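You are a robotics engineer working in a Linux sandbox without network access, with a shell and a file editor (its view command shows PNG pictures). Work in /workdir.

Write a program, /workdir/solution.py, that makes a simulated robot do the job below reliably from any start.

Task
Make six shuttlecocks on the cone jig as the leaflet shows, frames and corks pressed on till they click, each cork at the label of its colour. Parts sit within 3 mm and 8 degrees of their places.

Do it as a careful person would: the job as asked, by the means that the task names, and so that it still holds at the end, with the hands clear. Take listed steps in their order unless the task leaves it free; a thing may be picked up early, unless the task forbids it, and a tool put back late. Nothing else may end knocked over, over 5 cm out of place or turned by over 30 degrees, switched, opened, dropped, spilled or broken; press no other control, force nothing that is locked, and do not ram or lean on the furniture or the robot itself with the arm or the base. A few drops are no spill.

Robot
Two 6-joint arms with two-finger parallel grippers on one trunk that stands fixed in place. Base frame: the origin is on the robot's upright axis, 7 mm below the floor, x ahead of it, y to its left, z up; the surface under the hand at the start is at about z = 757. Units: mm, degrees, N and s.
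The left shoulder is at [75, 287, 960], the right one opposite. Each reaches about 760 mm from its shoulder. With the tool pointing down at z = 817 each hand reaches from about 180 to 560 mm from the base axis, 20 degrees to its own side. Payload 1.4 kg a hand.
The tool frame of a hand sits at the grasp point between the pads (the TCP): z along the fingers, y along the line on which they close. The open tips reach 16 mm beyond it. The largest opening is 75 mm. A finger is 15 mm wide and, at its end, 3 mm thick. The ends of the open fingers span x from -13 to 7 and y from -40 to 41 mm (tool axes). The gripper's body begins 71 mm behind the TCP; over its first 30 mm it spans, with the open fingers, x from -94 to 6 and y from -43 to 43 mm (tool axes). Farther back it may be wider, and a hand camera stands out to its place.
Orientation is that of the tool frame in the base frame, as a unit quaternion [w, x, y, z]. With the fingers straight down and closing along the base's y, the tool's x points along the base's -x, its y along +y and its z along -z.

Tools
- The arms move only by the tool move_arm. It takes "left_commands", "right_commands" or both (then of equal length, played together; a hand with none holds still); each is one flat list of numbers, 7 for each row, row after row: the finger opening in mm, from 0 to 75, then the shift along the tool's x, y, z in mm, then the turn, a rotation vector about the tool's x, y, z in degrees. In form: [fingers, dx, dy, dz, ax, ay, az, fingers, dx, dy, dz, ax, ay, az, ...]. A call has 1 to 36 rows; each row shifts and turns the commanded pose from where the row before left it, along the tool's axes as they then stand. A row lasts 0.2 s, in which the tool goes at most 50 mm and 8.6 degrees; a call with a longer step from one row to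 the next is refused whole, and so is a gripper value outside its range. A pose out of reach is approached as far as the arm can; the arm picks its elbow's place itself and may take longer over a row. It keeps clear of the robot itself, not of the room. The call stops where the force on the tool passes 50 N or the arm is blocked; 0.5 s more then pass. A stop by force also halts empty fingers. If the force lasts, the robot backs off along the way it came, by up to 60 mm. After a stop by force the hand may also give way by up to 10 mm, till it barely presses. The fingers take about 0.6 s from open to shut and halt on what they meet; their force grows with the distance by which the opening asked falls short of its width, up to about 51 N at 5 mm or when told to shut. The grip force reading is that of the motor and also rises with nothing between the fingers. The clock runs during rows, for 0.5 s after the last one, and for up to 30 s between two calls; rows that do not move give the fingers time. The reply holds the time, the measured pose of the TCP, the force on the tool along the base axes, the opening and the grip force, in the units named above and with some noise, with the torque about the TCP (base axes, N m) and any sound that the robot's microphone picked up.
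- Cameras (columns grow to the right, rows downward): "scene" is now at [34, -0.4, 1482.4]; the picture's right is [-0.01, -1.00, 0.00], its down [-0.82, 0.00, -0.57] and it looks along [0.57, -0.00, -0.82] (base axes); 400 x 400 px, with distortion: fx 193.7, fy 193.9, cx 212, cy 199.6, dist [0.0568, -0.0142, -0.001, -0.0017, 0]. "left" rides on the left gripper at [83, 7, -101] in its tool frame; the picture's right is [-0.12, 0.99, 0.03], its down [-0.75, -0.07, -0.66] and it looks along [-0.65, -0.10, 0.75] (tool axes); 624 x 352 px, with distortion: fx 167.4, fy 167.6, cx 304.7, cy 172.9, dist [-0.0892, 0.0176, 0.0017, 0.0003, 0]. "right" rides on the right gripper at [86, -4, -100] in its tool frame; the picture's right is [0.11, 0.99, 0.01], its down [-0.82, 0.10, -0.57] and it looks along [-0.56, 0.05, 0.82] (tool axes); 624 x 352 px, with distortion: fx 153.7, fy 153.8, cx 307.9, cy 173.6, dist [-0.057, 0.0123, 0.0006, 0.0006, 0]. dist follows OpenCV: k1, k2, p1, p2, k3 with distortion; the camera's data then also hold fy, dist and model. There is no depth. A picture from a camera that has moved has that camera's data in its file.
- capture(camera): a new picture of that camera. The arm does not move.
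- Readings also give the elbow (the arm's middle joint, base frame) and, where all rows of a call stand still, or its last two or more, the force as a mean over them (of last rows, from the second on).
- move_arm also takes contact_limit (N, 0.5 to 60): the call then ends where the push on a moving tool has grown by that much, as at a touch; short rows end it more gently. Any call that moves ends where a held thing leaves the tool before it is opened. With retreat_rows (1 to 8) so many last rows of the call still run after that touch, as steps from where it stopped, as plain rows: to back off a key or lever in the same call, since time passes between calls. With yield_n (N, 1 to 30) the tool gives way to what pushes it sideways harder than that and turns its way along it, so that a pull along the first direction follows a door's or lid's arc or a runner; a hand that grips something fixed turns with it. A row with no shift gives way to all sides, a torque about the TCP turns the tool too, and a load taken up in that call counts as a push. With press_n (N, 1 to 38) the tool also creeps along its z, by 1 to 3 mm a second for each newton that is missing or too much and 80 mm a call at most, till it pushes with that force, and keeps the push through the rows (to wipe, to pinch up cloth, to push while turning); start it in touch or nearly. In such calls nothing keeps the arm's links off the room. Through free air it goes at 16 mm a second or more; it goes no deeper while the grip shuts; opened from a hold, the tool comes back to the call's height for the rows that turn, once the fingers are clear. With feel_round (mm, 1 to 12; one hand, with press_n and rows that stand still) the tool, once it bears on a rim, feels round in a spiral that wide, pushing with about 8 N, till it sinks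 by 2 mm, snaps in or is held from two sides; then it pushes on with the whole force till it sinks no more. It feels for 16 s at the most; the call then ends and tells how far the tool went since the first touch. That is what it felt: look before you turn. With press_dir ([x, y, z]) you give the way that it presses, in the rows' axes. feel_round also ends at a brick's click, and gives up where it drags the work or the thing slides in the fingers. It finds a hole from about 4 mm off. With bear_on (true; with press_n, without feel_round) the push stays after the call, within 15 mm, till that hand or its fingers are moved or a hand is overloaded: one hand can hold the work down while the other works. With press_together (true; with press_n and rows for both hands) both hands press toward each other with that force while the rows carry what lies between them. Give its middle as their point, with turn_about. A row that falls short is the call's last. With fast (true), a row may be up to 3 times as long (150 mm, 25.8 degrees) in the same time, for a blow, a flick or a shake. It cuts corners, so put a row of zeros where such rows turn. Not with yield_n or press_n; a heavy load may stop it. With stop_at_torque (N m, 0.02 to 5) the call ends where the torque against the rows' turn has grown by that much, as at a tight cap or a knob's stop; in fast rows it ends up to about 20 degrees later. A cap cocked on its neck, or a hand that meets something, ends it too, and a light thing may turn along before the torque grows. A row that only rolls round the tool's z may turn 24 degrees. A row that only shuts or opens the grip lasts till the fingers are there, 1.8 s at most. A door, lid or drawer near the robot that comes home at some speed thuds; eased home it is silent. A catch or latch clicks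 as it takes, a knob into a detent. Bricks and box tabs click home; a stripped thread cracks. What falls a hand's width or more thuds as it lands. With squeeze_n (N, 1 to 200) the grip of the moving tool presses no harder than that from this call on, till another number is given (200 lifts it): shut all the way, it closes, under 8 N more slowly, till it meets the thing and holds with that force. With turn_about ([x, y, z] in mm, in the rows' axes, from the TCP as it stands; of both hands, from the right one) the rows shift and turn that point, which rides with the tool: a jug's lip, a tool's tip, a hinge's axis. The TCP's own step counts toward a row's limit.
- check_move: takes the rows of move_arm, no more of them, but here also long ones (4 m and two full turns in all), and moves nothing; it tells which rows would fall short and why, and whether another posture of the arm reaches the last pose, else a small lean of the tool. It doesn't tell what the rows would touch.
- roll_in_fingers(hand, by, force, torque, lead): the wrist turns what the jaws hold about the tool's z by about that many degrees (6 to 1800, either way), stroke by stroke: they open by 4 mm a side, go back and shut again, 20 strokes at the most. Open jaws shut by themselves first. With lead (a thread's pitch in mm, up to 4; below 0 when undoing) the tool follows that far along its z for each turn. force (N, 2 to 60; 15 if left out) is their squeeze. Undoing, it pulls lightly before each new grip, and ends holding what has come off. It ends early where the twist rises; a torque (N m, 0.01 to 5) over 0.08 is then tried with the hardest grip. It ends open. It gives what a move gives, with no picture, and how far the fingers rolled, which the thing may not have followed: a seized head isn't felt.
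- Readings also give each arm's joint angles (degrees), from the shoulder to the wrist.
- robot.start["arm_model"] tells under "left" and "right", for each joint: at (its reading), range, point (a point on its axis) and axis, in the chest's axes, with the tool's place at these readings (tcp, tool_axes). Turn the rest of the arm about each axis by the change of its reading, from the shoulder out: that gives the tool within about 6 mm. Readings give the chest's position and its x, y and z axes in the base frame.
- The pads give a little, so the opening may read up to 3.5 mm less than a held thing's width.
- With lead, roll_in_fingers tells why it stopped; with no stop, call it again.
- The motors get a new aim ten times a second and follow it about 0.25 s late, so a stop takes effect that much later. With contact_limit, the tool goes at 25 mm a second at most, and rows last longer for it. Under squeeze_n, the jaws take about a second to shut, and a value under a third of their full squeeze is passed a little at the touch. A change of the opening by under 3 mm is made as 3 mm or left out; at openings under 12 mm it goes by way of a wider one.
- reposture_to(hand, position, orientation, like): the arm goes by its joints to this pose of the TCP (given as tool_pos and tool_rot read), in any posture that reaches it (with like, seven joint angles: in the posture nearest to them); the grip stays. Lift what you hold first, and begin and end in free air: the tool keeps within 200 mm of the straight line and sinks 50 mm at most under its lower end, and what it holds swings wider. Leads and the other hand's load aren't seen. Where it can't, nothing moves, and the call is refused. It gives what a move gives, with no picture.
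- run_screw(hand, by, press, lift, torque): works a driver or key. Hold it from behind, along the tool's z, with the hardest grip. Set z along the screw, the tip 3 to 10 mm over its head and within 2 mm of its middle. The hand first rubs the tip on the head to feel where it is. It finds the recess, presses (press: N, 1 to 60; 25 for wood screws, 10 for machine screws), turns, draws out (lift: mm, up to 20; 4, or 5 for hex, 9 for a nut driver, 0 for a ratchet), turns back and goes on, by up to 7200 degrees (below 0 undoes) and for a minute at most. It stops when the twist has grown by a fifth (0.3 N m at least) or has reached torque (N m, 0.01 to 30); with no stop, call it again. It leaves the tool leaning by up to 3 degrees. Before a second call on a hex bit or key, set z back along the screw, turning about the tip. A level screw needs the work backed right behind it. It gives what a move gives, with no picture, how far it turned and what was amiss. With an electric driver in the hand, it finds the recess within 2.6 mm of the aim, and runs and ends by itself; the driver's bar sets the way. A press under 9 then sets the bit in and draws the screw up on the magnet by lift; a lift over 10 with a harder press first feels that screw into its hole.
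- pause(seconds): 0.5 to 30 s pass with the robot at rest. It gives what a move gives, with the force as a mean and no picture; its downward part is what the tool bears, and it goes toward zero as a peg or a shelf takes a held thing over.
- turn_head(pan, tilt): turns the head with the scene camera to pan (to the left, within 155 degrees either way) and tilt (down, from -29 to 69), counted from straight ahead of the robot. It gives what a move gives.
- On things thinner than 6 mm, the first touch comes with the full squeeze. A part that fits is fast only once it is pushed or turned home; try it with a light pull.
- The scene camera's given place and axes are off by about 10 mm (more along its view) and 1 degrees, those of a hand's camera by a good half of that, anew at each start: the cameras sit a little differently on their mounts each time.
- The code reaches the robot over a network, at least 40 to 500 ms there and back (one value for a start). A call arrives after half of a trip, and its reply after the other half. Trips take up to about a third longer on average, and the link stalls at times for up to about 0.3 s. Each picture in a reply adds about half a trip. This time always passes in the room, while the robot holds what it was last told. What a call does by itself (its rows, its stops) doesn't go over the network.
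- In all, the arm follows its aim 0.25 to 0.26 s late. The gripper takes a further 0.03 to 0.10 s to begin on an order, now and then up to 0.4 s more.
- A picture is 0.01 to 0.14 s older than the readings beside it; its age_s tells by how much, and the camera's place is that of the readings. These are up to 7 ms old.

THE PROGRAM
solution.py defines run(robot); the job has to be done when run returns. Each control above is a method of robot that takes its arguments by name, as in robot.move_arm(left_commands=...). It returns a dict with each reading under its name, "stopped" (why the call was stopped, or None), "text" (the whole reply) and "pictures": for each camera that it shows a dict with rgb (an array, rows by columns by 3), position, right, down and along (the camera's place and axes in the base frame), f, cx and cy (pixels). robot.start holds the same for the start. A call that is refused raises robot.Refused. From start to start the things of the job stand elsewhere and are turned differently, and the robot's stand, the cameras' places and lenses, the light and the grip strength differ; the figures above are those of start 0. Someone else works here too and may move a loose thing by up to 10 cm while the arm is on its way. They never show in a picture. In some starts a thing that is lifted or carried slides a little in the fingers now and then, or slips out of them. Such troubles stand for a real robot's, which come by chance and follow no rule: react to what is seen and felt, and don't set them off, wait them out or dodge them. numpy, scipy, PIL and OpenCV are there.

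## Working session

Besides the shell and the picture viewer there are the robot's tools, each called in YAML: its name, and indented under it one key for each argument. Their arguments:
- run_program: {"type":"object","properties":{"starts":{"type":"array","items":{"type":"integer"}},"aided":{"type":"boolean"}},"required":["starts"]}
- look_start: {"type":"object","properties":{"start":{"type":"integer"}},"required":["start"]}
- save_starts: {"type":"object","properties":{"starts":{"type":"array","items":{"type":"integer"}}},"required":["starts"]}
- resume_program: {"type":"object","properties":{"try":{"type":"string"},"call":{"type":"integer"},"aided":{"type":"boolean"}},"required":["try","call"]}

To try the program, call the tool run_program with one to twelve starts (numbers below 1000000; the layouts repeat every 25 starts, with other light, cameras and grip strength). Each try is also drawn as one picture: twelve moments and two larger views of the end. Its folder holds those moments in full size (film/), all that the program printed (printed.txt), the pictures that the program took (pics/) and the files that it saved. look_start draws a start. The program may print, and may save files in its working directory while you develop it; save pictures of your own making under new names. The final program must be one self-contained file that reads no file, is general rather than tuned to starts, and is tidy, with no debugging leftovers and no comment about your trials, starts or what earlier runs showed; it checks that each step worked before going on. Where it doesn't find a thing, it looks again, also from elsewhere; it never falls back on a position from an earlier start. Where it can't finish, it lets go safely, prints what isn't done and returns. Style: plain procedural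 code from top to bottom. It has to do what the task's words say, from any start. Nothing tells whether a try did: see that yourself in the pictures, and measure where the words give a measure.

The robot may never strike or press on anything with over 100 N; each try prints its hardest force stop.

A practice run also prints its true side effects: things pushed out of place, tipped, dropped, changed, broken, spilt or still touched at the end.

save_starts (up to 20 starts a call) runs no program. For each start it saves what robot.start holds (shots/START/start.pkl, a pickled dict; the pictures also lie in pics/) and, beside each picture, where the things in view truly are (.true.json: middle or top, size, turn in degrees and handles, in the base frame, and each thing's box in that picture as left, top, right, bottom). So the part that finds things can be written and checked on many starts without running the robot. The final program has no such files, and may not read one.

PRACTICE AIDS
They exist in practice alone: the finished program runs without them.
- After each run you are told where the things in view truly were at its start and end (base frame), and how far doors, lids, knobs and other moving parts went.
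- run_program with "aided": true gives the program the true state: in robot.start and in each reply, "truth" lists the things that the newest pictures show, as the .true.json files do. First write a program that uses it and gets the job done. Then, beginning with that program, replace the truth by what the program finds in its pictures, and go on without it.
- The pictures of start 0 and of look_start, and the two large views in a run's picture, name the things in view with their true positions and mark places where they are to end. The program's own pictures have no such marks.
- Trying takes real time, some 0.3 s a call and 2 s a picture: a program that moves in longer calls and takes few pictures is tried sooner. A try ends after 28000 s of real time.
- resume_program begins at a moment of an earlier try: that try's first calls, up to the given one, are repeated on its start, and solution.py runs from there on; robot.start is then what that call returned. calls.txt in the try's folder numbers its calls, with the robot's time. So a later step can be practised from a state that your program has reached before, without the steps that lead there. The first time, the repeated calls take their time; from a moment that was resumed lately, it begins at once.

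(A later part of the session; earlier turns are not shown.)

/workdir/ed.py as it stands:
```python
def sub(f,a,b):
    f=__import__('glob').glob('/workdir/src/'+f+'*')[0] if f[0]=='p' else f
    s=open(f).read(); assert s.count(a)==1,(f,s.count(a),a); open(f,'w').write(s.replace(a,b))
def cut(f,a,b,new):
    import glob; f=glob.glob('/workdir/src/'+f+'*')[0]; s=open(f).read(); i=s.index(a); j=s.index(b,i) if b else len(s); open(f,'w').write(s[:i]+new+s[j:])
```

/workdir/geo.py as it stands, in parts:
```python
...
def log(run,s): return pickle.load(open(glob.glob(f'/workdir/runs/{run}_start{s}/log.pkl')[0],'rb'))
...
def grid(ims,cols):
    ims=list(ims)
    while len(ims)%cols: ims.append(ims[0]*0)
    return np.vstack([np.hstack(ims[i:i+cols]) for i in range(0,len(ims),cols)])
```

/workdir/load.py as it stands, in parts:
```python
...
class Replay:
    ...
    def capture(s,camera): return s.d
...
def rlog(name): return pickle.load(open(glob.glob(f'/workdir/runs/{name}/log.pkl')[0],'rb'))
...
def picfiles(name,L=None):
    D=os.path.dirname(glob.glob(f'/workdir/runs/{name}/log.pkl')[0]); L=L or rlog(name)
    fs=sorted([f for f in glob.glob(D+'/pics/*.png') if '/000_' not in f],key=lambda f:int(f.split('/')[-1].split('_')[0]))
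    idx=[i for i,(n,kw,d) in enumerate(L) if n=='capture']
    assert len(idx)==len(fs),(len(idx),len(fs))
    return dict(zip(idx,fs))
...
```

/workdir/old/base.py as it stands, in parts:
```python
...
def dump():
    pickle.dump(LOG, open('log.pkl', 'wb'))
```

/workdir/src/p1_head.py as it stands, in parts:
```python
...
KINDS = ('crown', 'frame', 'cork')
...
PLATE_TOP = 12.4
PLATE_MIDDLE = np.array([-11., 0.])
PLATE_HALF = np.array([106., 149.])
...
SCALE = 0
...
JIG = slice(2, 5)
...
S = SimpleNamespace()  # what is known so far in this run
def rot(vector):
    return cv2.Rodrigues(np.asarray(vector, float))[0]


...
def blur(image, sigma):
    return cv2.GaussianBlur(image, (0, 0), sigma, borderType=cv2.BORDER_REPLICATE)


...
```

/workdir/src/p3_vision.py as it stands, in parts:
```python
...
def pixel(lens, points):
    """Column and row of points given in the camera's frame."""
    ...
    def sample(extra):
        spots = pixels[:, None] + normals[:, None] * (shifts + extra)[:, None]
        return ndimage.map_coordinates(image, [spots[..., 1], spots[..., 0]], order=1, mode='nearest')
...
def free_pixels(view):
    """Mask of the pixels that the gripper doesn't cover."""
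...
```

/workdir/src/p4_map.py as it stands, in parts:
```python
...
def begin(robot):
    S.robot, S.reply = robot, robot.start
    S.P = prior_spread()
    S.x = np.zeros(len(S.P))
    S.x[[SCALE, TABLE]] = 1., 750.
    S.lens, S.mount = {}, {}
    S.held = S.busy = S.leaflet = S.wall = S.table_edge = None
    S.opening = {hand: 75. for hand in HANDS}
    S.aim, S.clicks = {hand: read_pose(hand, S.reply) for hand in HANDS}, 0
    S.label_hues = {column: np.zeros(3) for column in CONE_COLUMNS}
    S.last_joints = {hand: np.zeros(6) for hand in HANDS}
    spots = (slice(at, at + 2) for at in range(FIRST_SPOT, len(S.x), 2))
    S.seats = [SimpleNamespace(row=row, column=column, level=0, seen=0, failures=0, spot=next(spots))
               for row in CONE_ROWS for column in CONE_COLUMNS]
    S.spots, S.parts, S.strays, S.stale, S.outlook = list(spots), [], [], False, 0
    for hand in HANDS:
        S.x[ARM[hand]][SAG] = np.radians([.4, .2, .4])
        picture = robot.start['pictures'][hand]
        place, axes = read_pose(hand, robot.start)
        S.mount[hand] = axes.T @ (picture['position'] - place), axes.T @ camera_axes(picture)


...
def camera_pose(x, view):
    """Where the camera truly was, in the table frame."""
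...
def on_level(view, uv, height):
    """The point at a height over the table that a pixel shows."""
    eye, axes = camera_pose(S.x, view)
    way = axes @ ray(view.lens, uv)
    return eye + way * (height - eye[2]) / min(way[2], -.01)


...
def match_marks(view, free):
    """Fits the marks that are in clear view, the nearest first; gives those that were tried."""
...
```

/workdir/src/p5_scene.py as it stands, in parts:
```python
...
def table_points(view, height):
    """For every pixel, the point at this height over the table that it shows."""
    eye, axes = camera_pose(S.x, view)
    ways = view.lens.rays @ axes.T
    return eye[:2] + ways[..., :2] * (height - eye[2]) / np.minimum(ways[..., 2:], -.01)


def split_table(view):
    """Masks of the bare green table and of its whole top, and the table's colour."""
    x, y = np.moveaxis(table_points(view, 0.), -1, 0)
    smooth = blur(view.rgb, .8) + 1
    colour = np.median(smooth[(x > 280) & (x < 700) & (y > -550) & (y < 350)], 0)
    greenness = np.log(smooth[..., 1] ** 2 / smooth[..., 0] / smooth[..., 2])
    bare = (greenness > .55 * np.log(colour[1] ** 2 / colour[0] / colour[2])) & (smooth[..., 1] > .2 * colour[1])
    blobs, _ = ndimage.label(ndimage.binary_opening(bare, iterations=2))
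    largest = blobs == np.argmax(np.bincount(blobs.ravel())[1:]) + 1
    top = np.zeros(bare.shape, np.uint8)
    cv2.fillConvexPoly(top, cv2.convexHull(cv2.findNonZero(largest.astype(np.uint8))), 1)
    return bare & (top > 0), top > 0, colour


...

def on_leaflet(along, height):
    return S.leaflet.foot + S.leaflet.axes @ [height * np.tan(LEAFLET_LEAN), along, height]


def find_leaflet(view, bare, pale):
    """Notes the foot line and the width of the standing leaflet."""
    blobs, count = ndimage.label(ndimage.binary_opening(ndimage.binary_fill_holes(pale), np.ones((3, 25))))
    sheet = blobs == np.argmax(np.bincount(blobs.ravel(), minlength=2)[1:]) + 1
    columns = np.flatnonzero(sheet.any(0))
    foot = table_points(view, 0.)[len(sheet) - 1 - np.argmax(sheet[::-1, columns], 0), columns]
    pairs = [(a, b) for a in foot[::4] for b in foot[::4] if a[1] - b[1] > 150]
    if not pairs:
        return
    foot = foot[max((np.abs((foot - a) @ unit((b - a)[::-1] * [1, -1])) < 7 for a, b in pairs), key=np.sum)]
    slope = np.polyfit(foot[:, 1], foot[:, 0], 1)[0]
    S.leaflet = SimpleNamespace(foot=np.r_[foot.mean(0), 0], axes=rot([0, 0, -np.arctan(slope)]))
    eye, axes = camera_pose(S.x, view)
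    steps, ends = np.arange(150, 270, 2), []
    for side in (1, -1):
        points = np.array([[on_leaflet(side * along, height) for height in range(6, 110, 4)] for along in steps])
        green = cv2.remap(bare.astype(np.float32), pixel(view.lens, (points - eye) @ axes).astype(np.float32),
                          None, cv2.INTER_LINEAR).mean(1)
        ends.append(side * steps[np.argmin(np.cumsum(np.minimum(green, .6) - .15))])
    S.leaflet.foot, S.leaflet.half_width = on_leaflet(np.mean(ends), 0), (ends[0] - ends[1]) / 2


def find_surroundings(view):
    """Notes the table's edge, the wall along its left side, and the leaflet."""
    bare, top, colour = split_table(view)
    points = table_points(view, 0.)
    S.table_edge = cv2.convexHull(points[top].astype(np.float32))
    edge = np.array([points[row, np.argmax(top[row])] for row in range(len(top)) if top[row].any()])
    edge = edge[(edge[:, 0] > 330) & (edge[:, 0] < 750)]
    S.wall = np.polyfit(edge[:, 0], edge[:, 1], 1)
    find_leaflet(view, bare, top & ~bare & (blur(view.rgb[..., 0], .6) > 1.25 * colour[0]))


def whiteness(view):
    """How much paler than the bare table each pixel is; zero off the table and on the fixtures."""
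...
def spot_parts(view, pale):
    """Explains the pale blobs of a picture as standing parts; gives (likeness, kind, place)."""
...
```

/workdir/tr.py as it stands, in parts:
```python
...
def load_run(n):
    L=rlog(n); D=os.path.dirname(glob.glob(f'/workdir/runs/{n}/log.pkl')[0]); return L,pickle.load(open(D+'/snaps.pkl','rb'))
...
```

View /workdir/v/a.png

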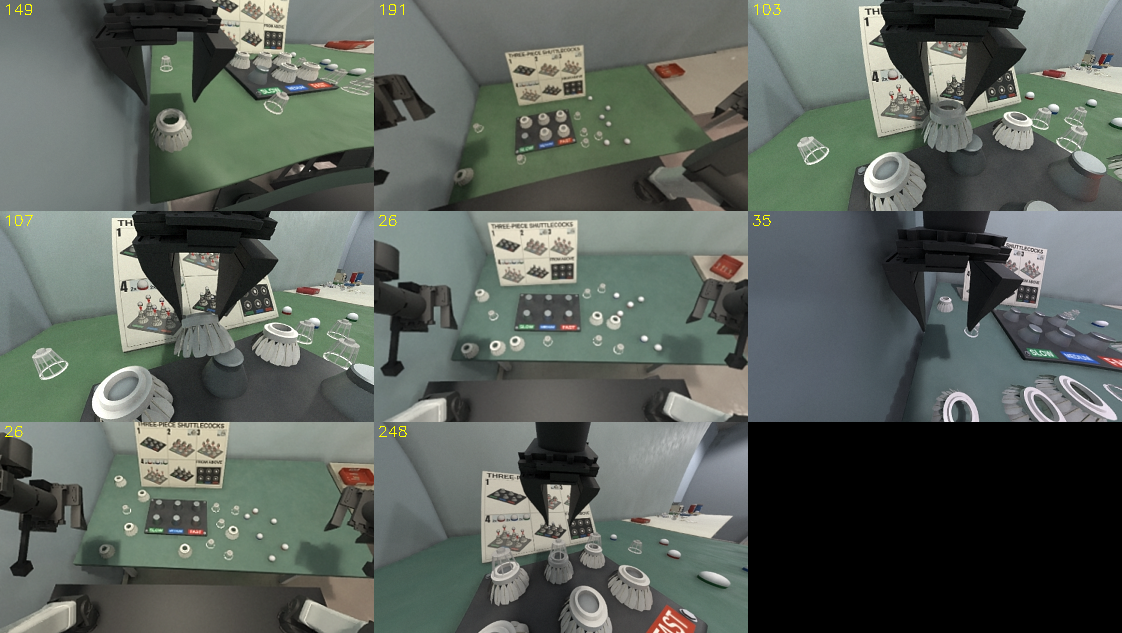

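```bash
cd /workdir && cat > t59.py <<'E'
exec(open('/workdir/tr.py').read().split("if __name__")[0])
print({t['name'] for _,_,d in rlog('023_start146') for t in d.get('truth',[])})
out={}
for D in sorted(glob.glob('runs/0*/snaps.pkl')):
    n=D.split('/')[1]; s=n.split('start')[1]
    if int(n[:3])<16 or int(n[:3]) in (18,19): continue
    L,SN=load_run(n); I=[i for i in sorted(SN) if L[i][1]['camera']=='scene']; P=picfiles(n,L)
    seq=[]
    for i in [i for i in sorted(SN) if i<=I[2]]:
        d=dict(L[i][2]); c=L[i][1]['camera']; d['pictures']={c:dict(d['pictures'][c],rgb=cv2.imread(P[i])[...,::-1])}
        seq.append((c,d,next(L[j][2] for j in range(i,-1,-1) if L[j][0]!='capture')))
    pickle.dump(dict(start=L[0][2],seq=seq,x=pickle.loads(SN[max(SN)])['x'],name=n),open(f'ds/sv{s}.pkl','wb'))
E
python3 t59.py; ls ds/sv* | wc -l; cat > t60.py <<'E'
exec(open('/workdir/load.py').read())
import sys
ims=[]
for s in sys.argv[1:]:
    D=pickle.load(open(f'ds/sv{s}.pkl','rb')); begin(Replay(D['start'])); S.x[:65]=D['x'][:65]
    for k in (0,5):
        c,d,r=D['seq'][k]; S.robot.d=d; S.reply=r; v=capture(c); eye,ax=camera_pose(S.x,v)
        X,Y=np.meshgrid(np.arange(800,150,-2.5),np.arange(580,330,-2.),indexing='ij')
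        im=cv2.remap(v.rgb,pixel(v.lens,(np.dstack([X,Y,X*0])-eye)@ax).astype(np.float32),None,cv2.INTER_LINEAR)
        im=np.clip(im[...,::-1]*1.5,0,255).astype(np.uint8).copy(); im[::12,65]=(0,0,255); ims.append(im)
cv2.imwrite('v/a.png',grid(ims,10))
E
python3 t60.py 146 147 127 132 133 103 111 15 19 125
```

```text
{'feather crown', 'red-striped cork', 'green-striped cork', 'blue-striped cork', 'nylon frame'}
35
```

View /workdir/v/a.png

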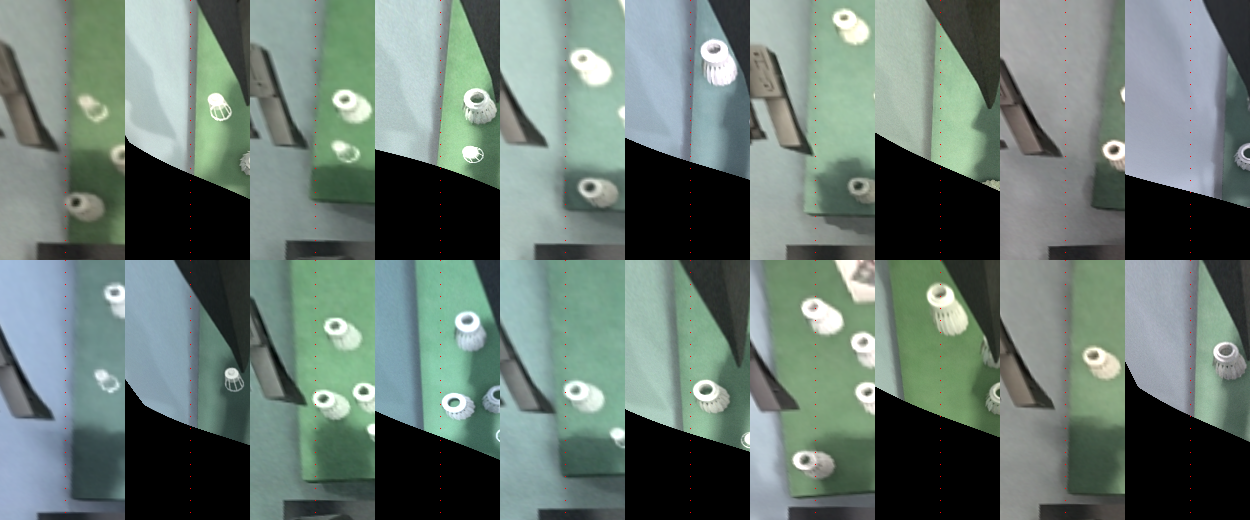

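```bash
cd /workdir && cat > e6.py <<'E'
from ed import sub, cut
cut('p5', "def split_table(", "def on_leaflet", '''def sample(view, image, points):
    """The values that an image of this view has at points in the table frame."""
    eye, axes = camera_pose(S.x, view)
    u, v = np.moveaxis(pixel(view.lens, (points - eye) @ axes), -1, 0)
    return ndimage.map_coordinates(image.astype(np.float32), [v, u], order=1, mode='nearest')


def mesh(xs, ys, height):
    return np.stack(np.meshgrid(xs, ys, [height], indexing='ij'), -1)[:, :, 0]


def greenness_of(view):
    """How green each pixel is, from 0 for grey to 1 for the table, and the table's colour."""
    def green(rgb):
        return np.log(rgb[..., 1] ** 2 / rgb[..., 0] / rgb[..., 2])

    x, y = np.moveaxis(table_points(view, 0.), -1, 0)
    smooth = blur(view.rgb, .8) + 1
    middle = smooth[(x > 280) & (x < 700) & (y > -550) & (y < 350)]
    colour, grey = np.median(middle, 0), np.percentile(green(middle), 12)
    return (green(smooth) - grey) / (green(colour) - grey), colour


def split_table(view):
    """Masks of the bare green table and of its whole top, and the table's colour."""
    greenness, colour = greenness_of(view)
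    within = inland(table_points(view, 0.)).min(-1) > 4
    bare = within & (greenness > .55) & (blur(view.rgb[..., 1], .8) > .2 * colour[1])
    blobs, _ = ndimage.label(ndimage.binary_opening(bare, iterations=2))
    largest = blobs == np.argmax(np.bincount(blobs.ravel())[1:]) + 1
    top = np.zeros(bare.shape, np.uint8)
    cv2.fillConvexPoly(top, cv2.convexHull(cv2.findNonZero(largest.astype(np.uint8))), 1)
    return bare & (top > 0), top > 0, colour


def find_jig(view):
    """Enters the dark plate in the map; tells whether its cones and labels are seen there."""
    greenness, colour = greenness_of(view)
    dark = np.clip(1 - greenness, 0, 1) * (blur(view.rgb[..., 1], .8) < 1.2 * colour[1])
    grid = mesh(np.arange(150, 900, 4), np.arange(-480, 500, 4), PLATE_TOP)
    plan, options = sample(view, dark, grid), []
    for turn in np.radians(np.arange(-20, 21, 2)):
        for scale in np.arange(.88, 1.15, .03):
            points = mesh(np.arange(-200, 201, 4), np.arange(-220, 221, 4), 0) @ rot([0, 0, turn]) / scale
            beyond = (np.abs(points[..., :2]) - PLATE_HALF).max(-1)
            model = np.float32(beyond < 0)
            _, score, _, (column, row) = cv2.minMaxLoc(cv2.matchTemplate(plan - .42, model, cv2.TM_CCORR))
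            options.append((score, turn, scale, *grid[row + 50, column + 55, :2]))
    _, turn, scale, *middle = max(options)
    S.x[SCALE], S.x[JIG] = scale, np.r_[middle - rot([0, 0, turn])[:2, :2] @ PLATE_MIDDLE, turn]
    return sum(mark.found for mark in match_marks(view, free_pixels(view))) >= 6


def inland(points):
    """How far points lie inside the table's near edge and inside its left edge."""
    return (points[..., :2] - S.corner) @ S.table_axes * [1, -1]


def find_edges(view):
    """Notes the table's near left corner and the directions of its edges."""
    def edge(points, steps):
        profile = np.median(sample(view, greenness, middle + points), 1)
        fall = profile[:-4] - profile[4:]
        return fall.max(), steps[2 + np.argmax(fall)]

    greenness, middle, options = np.clip(greenness_of(view)[0], 0, 1.2), np.r_[S.x[JIG][:2], 0], []
    nearer, leftward = np.arange(-120, -400, -3), np.arange(220, 560, 3)
    for turn in np.radians(np.arange(-14, 14.1, .5)):
        axes = rot([0, 0, turn])
        near = edge(mesh(nearer, np.arange(-520, 250, 12), 0) @ axes.T, nearer)
        left = edge(mesh(np.arange(-160, 280, 10), leftward, 0).swapaxes(0, 1) @ axes.T, leftward)
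        options.append((near[0] + left[0], turn, near[1], left[1]))
    _, turn, *corner = max(options)
    S.table_axes = rot([0, 0, turn])[:2, :2]
    S.corner = middle[:2] + S.table_axes @ corner


''')
sub('p5', """    eye, axes = camera_pose(S.x, view)
    steps, ends""", "    steps, ends")
cut('p5', "        green = cv2.remap", "        ends.append", "        green = sample(view, bare, points).mean(1)\n")
cut('p5', '    """Notes the table\'s edge, the wall', "    find_leaflet(view, bare, top", """    find_edges(view)
    bare, top, colour = split_table(view)
""")
sub('p4', "S.held = S.busy = S.leaflet = S.wall = S.table_edge = None", "S.held = S.busy = S.leaflet = None")
E
python3 e6.py; cat > t61.py <<'E'
# offline survey of saved sequences
exec(open('/workdir/load.py').read())
import sys
def say(*a): pass
np.set_printoptions(precision=0)
def V(D,k):
    c,d,r=D['seq'][k]; S.robot.d=d; S.reply=r; return capture(c)
if __name__=='__main__':
  ims=[]
  for s in sys.argv[1:] or sorted(int(f[5:-4]) for f in glob.glob('ds/sv*')):
    D=pickle.load(open(f'ds/sv{s}.pkl','rb')); begin(Replay(D['start'])); v=V(D,0); ok=find_jig(v)
    n=sum(m.found for m in match_marks(v,free_pixels(v))); err=(S.x-np.r_[D['x'][:65],S.x[65:]])[:5]*[100,0,1,1,57]
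    S.x[:65]=D['x'][:65]; find_surroundings(v); sp=spot_parts(v,whiteness(v))
    print(s,n,err[[0,2,3,4]],S.corner,'%.1f'%np.degrees(S.table_axes[1,0]),[sum(q[1]==k and q[0]>.55 for q in sp) for k in KINDS],round(S.leaflet.half_width),end=' | ')
    eye,ax=camera_pose(S.x,v); im=v.rgb[...,::-1].astype(np.uint8).copy()
    pts=np.array([np.r_[S.corner+S.table_axes@q,0] for q in ([600,0],[0,0],[0,-1100])]); cv2.polylines(im,[(pixel(v.lens,(pts-eye)@ax)*8).astype(np.int32)],False,(0,0,255),1,8,3)
    ims.append(im[160:290,50:240])
  cv2.imwrite('v/a.png',grid(ims,7))
E
python3 t61.py | sed 's/\.\([] ]\)/\1/g; s/  */ /g; s/, //g'
```

```text
0 9 [ 1 431 36 -414] [-29 502] -12.9 [11512] 150 | 1 9 [ 2 4 1 -1] [ 84 368] 11.4 [665] 228 | Traceback (most recent call last):
  File "/workdir/t61.py", line 14, in <module>
    print(s,n,err[[0,2,3,4]],S.corner,'%.1f'%np.degrees(S.table_axes[1,0]),[sum(q[1]==k and q[0]>.55 for q in sp) for k in KINDS],round(S.leaflet.half_width),end=' | ')
                                                                                                                                        ^^^^^^^^^^^^^^^^^^^^
AttributeError: 'NoneType' object has no attribute 'half_width'
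```

View /workdir/v/a.png

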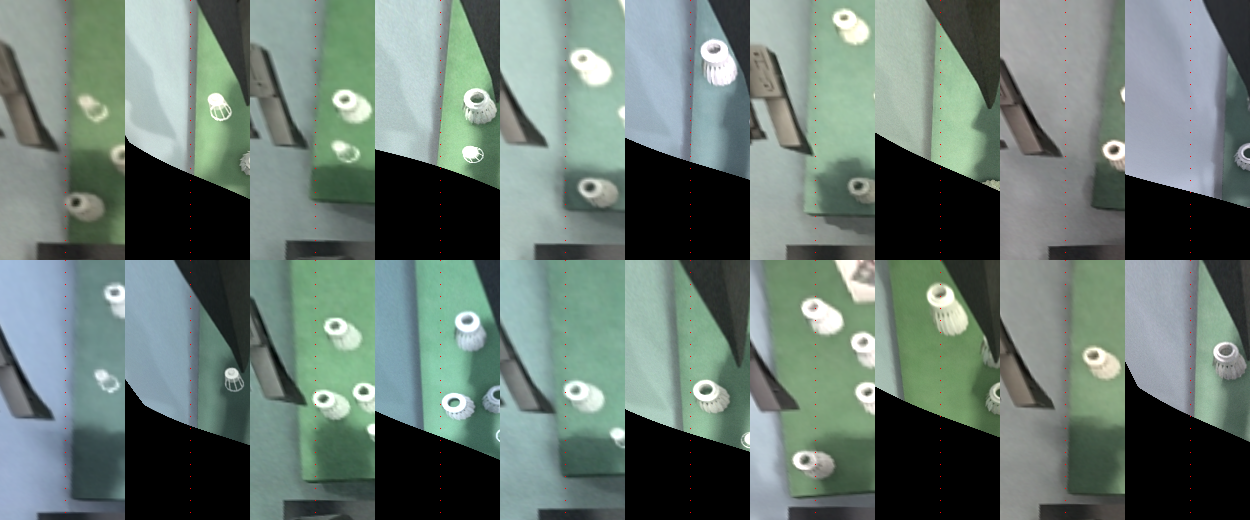

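```bash
cd /workdir && sed -i "s/    S.x\[:65\]=D\['x'\]\[:65\]; find_surroundings(v)/    if abs(D['x'][4])<.5: S.x[:65]=D['x'][:65]\n    else: observe(v); err*=0\n    find_surroundings(v)/; s/round(S.leaflet.half_width)/S.leaflet and round(S.leaflet.half_width)/" t61.py; rm v/a.png; python3 t61.py | sed 's/\.\([] ]\)/\1/g; s/  */ /g; s/, //g'
```

```text
0 9 [ 0 0 0 -0] [198 455] -0.5 [666] 209 | 1 9 [ 2 4 1 -1] [ 84 368] 11.4 [665] 228 | 2 9 [0 0 0 0] [265 445] -1.0 [666] 214 | 3 9 [ -4 -13 -5 -1] [119 391] 8.5 [676] 213 | 4 9 [-0 0 0 0] [262 502] -2.0 [677] 207 | 5 9 [ 4 9 5 -1] [319 418] -2.5 [666] 210 | 7 9 [0 0 0 0] [264 488] -1.5 [666] 217 | 8 9 [ -0 16 -24 -1] [283 422] -6.5 [666] 209 | 9 9 [ 0 4 1 -1] [165 387] 3.0 [666] 227 | 10 9 [-0 14 10 -1] [104 326] 13.9 [666] 196 | 11 9 [ 0 -6 8 -2] [233 482] 2.0 [657] 212 | 12 9 [ -5 -13 -3 -2] [203 442] -1.5 [668] 219 | 13 9 [-1 13 -8 -1] [239 544] -4.0 [666] 202 | 14 9 [ 4 22 3 -3] [261 505] -0.5 [657] 216 | 15 9 [-0 -1 8 -3] [245 456] 3.5 [657] 217 | 16 9 [-0 5 5 -0] [304 434] -3.5 [666] 206 | 17 9 [ 1 -1 -7 0] [326 479] -5.5 [666] 205 | 18 9 [ 4 12 22 -2] [352 514] -8.5 [666] 207 | 19 9 [ 4 3 13 1] [329 580] -8.5 [566] 200 | 23 9 [ 2 -0 5 -1] [212 493] 5.5 [666] 205 | 103 9 [ 2 -6 8 -3] [120 392] 7.0 [666] 212 | 110 9 [ 0 -0 -2 -1] [283 437] -4.5 [676] 197 | 111 9 [ 0 8 0 -2] [237 480] 2.5 [657] 211 | 125 9 [ 1 0 -2 -3] [130 400] 7.0 [666] 205 | 126 9 [ 2 9 7 -0] [ 59 341] 13.9 [665] 229 | 127 9 [ 1 10 10 -0] [272 456] -2.0 [666] 213 | 129 9 [ 3 7 -3 -1] [186 444] 6.0 [657] 210 | 130 9 [ -2 -10 -9 -3] [319 415] -2.5 [666] 210 | 131 9 [-1 2 -1 -2] [126 395] 8.0 [666] 202 | 132 9 [ 2 10 1 -2] [255 471] -1.5 [666] 216 | 133 9 [ 0 -0 0 -0] [258 438] -6.5 [666] 213 | 141 9 [-3 -5 -4 0] [306 438] -4.0 [666] 206 | 145 9 [-1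 -6 2 -3] [330 469] -4.5 [666] 212 | 146 9 [ 3 12 -1 -1] [116 393] 6.5 [568] 220 | 147 9 [ 3 32 -14 -2] [292 463] -4.0 [665] 206 | 
```

```bash
cd /workdir && cat > t62.py <<'E'
exec(open('/workdir/t61.py').read().split("if __name__")[0])
ims=[]
for s in sys.argv[1:]:
    D=pickle.load(open(f'ds/sv{s}.pkl','rb')); begin(Replay(D['start'])); v=V(D,0); g=greenness_of(v)[0]
    G=mesh(np.arange(900,50,-5),np.arange(600,-800,-5),0)
    ims.append(np.vstack([np.dstack([sample(v,v.rgb[...,c],G) for c in (2,1,0)]),np.dstack([np.clip(sample(v,g,G)*128+60,0,255)]*3)]).astype(np.uint8))
cv2.imwrite('v/a.png',grid(ims,4))
E
python3 t62.py 1 10 127 147
```

```text
(no output)
```

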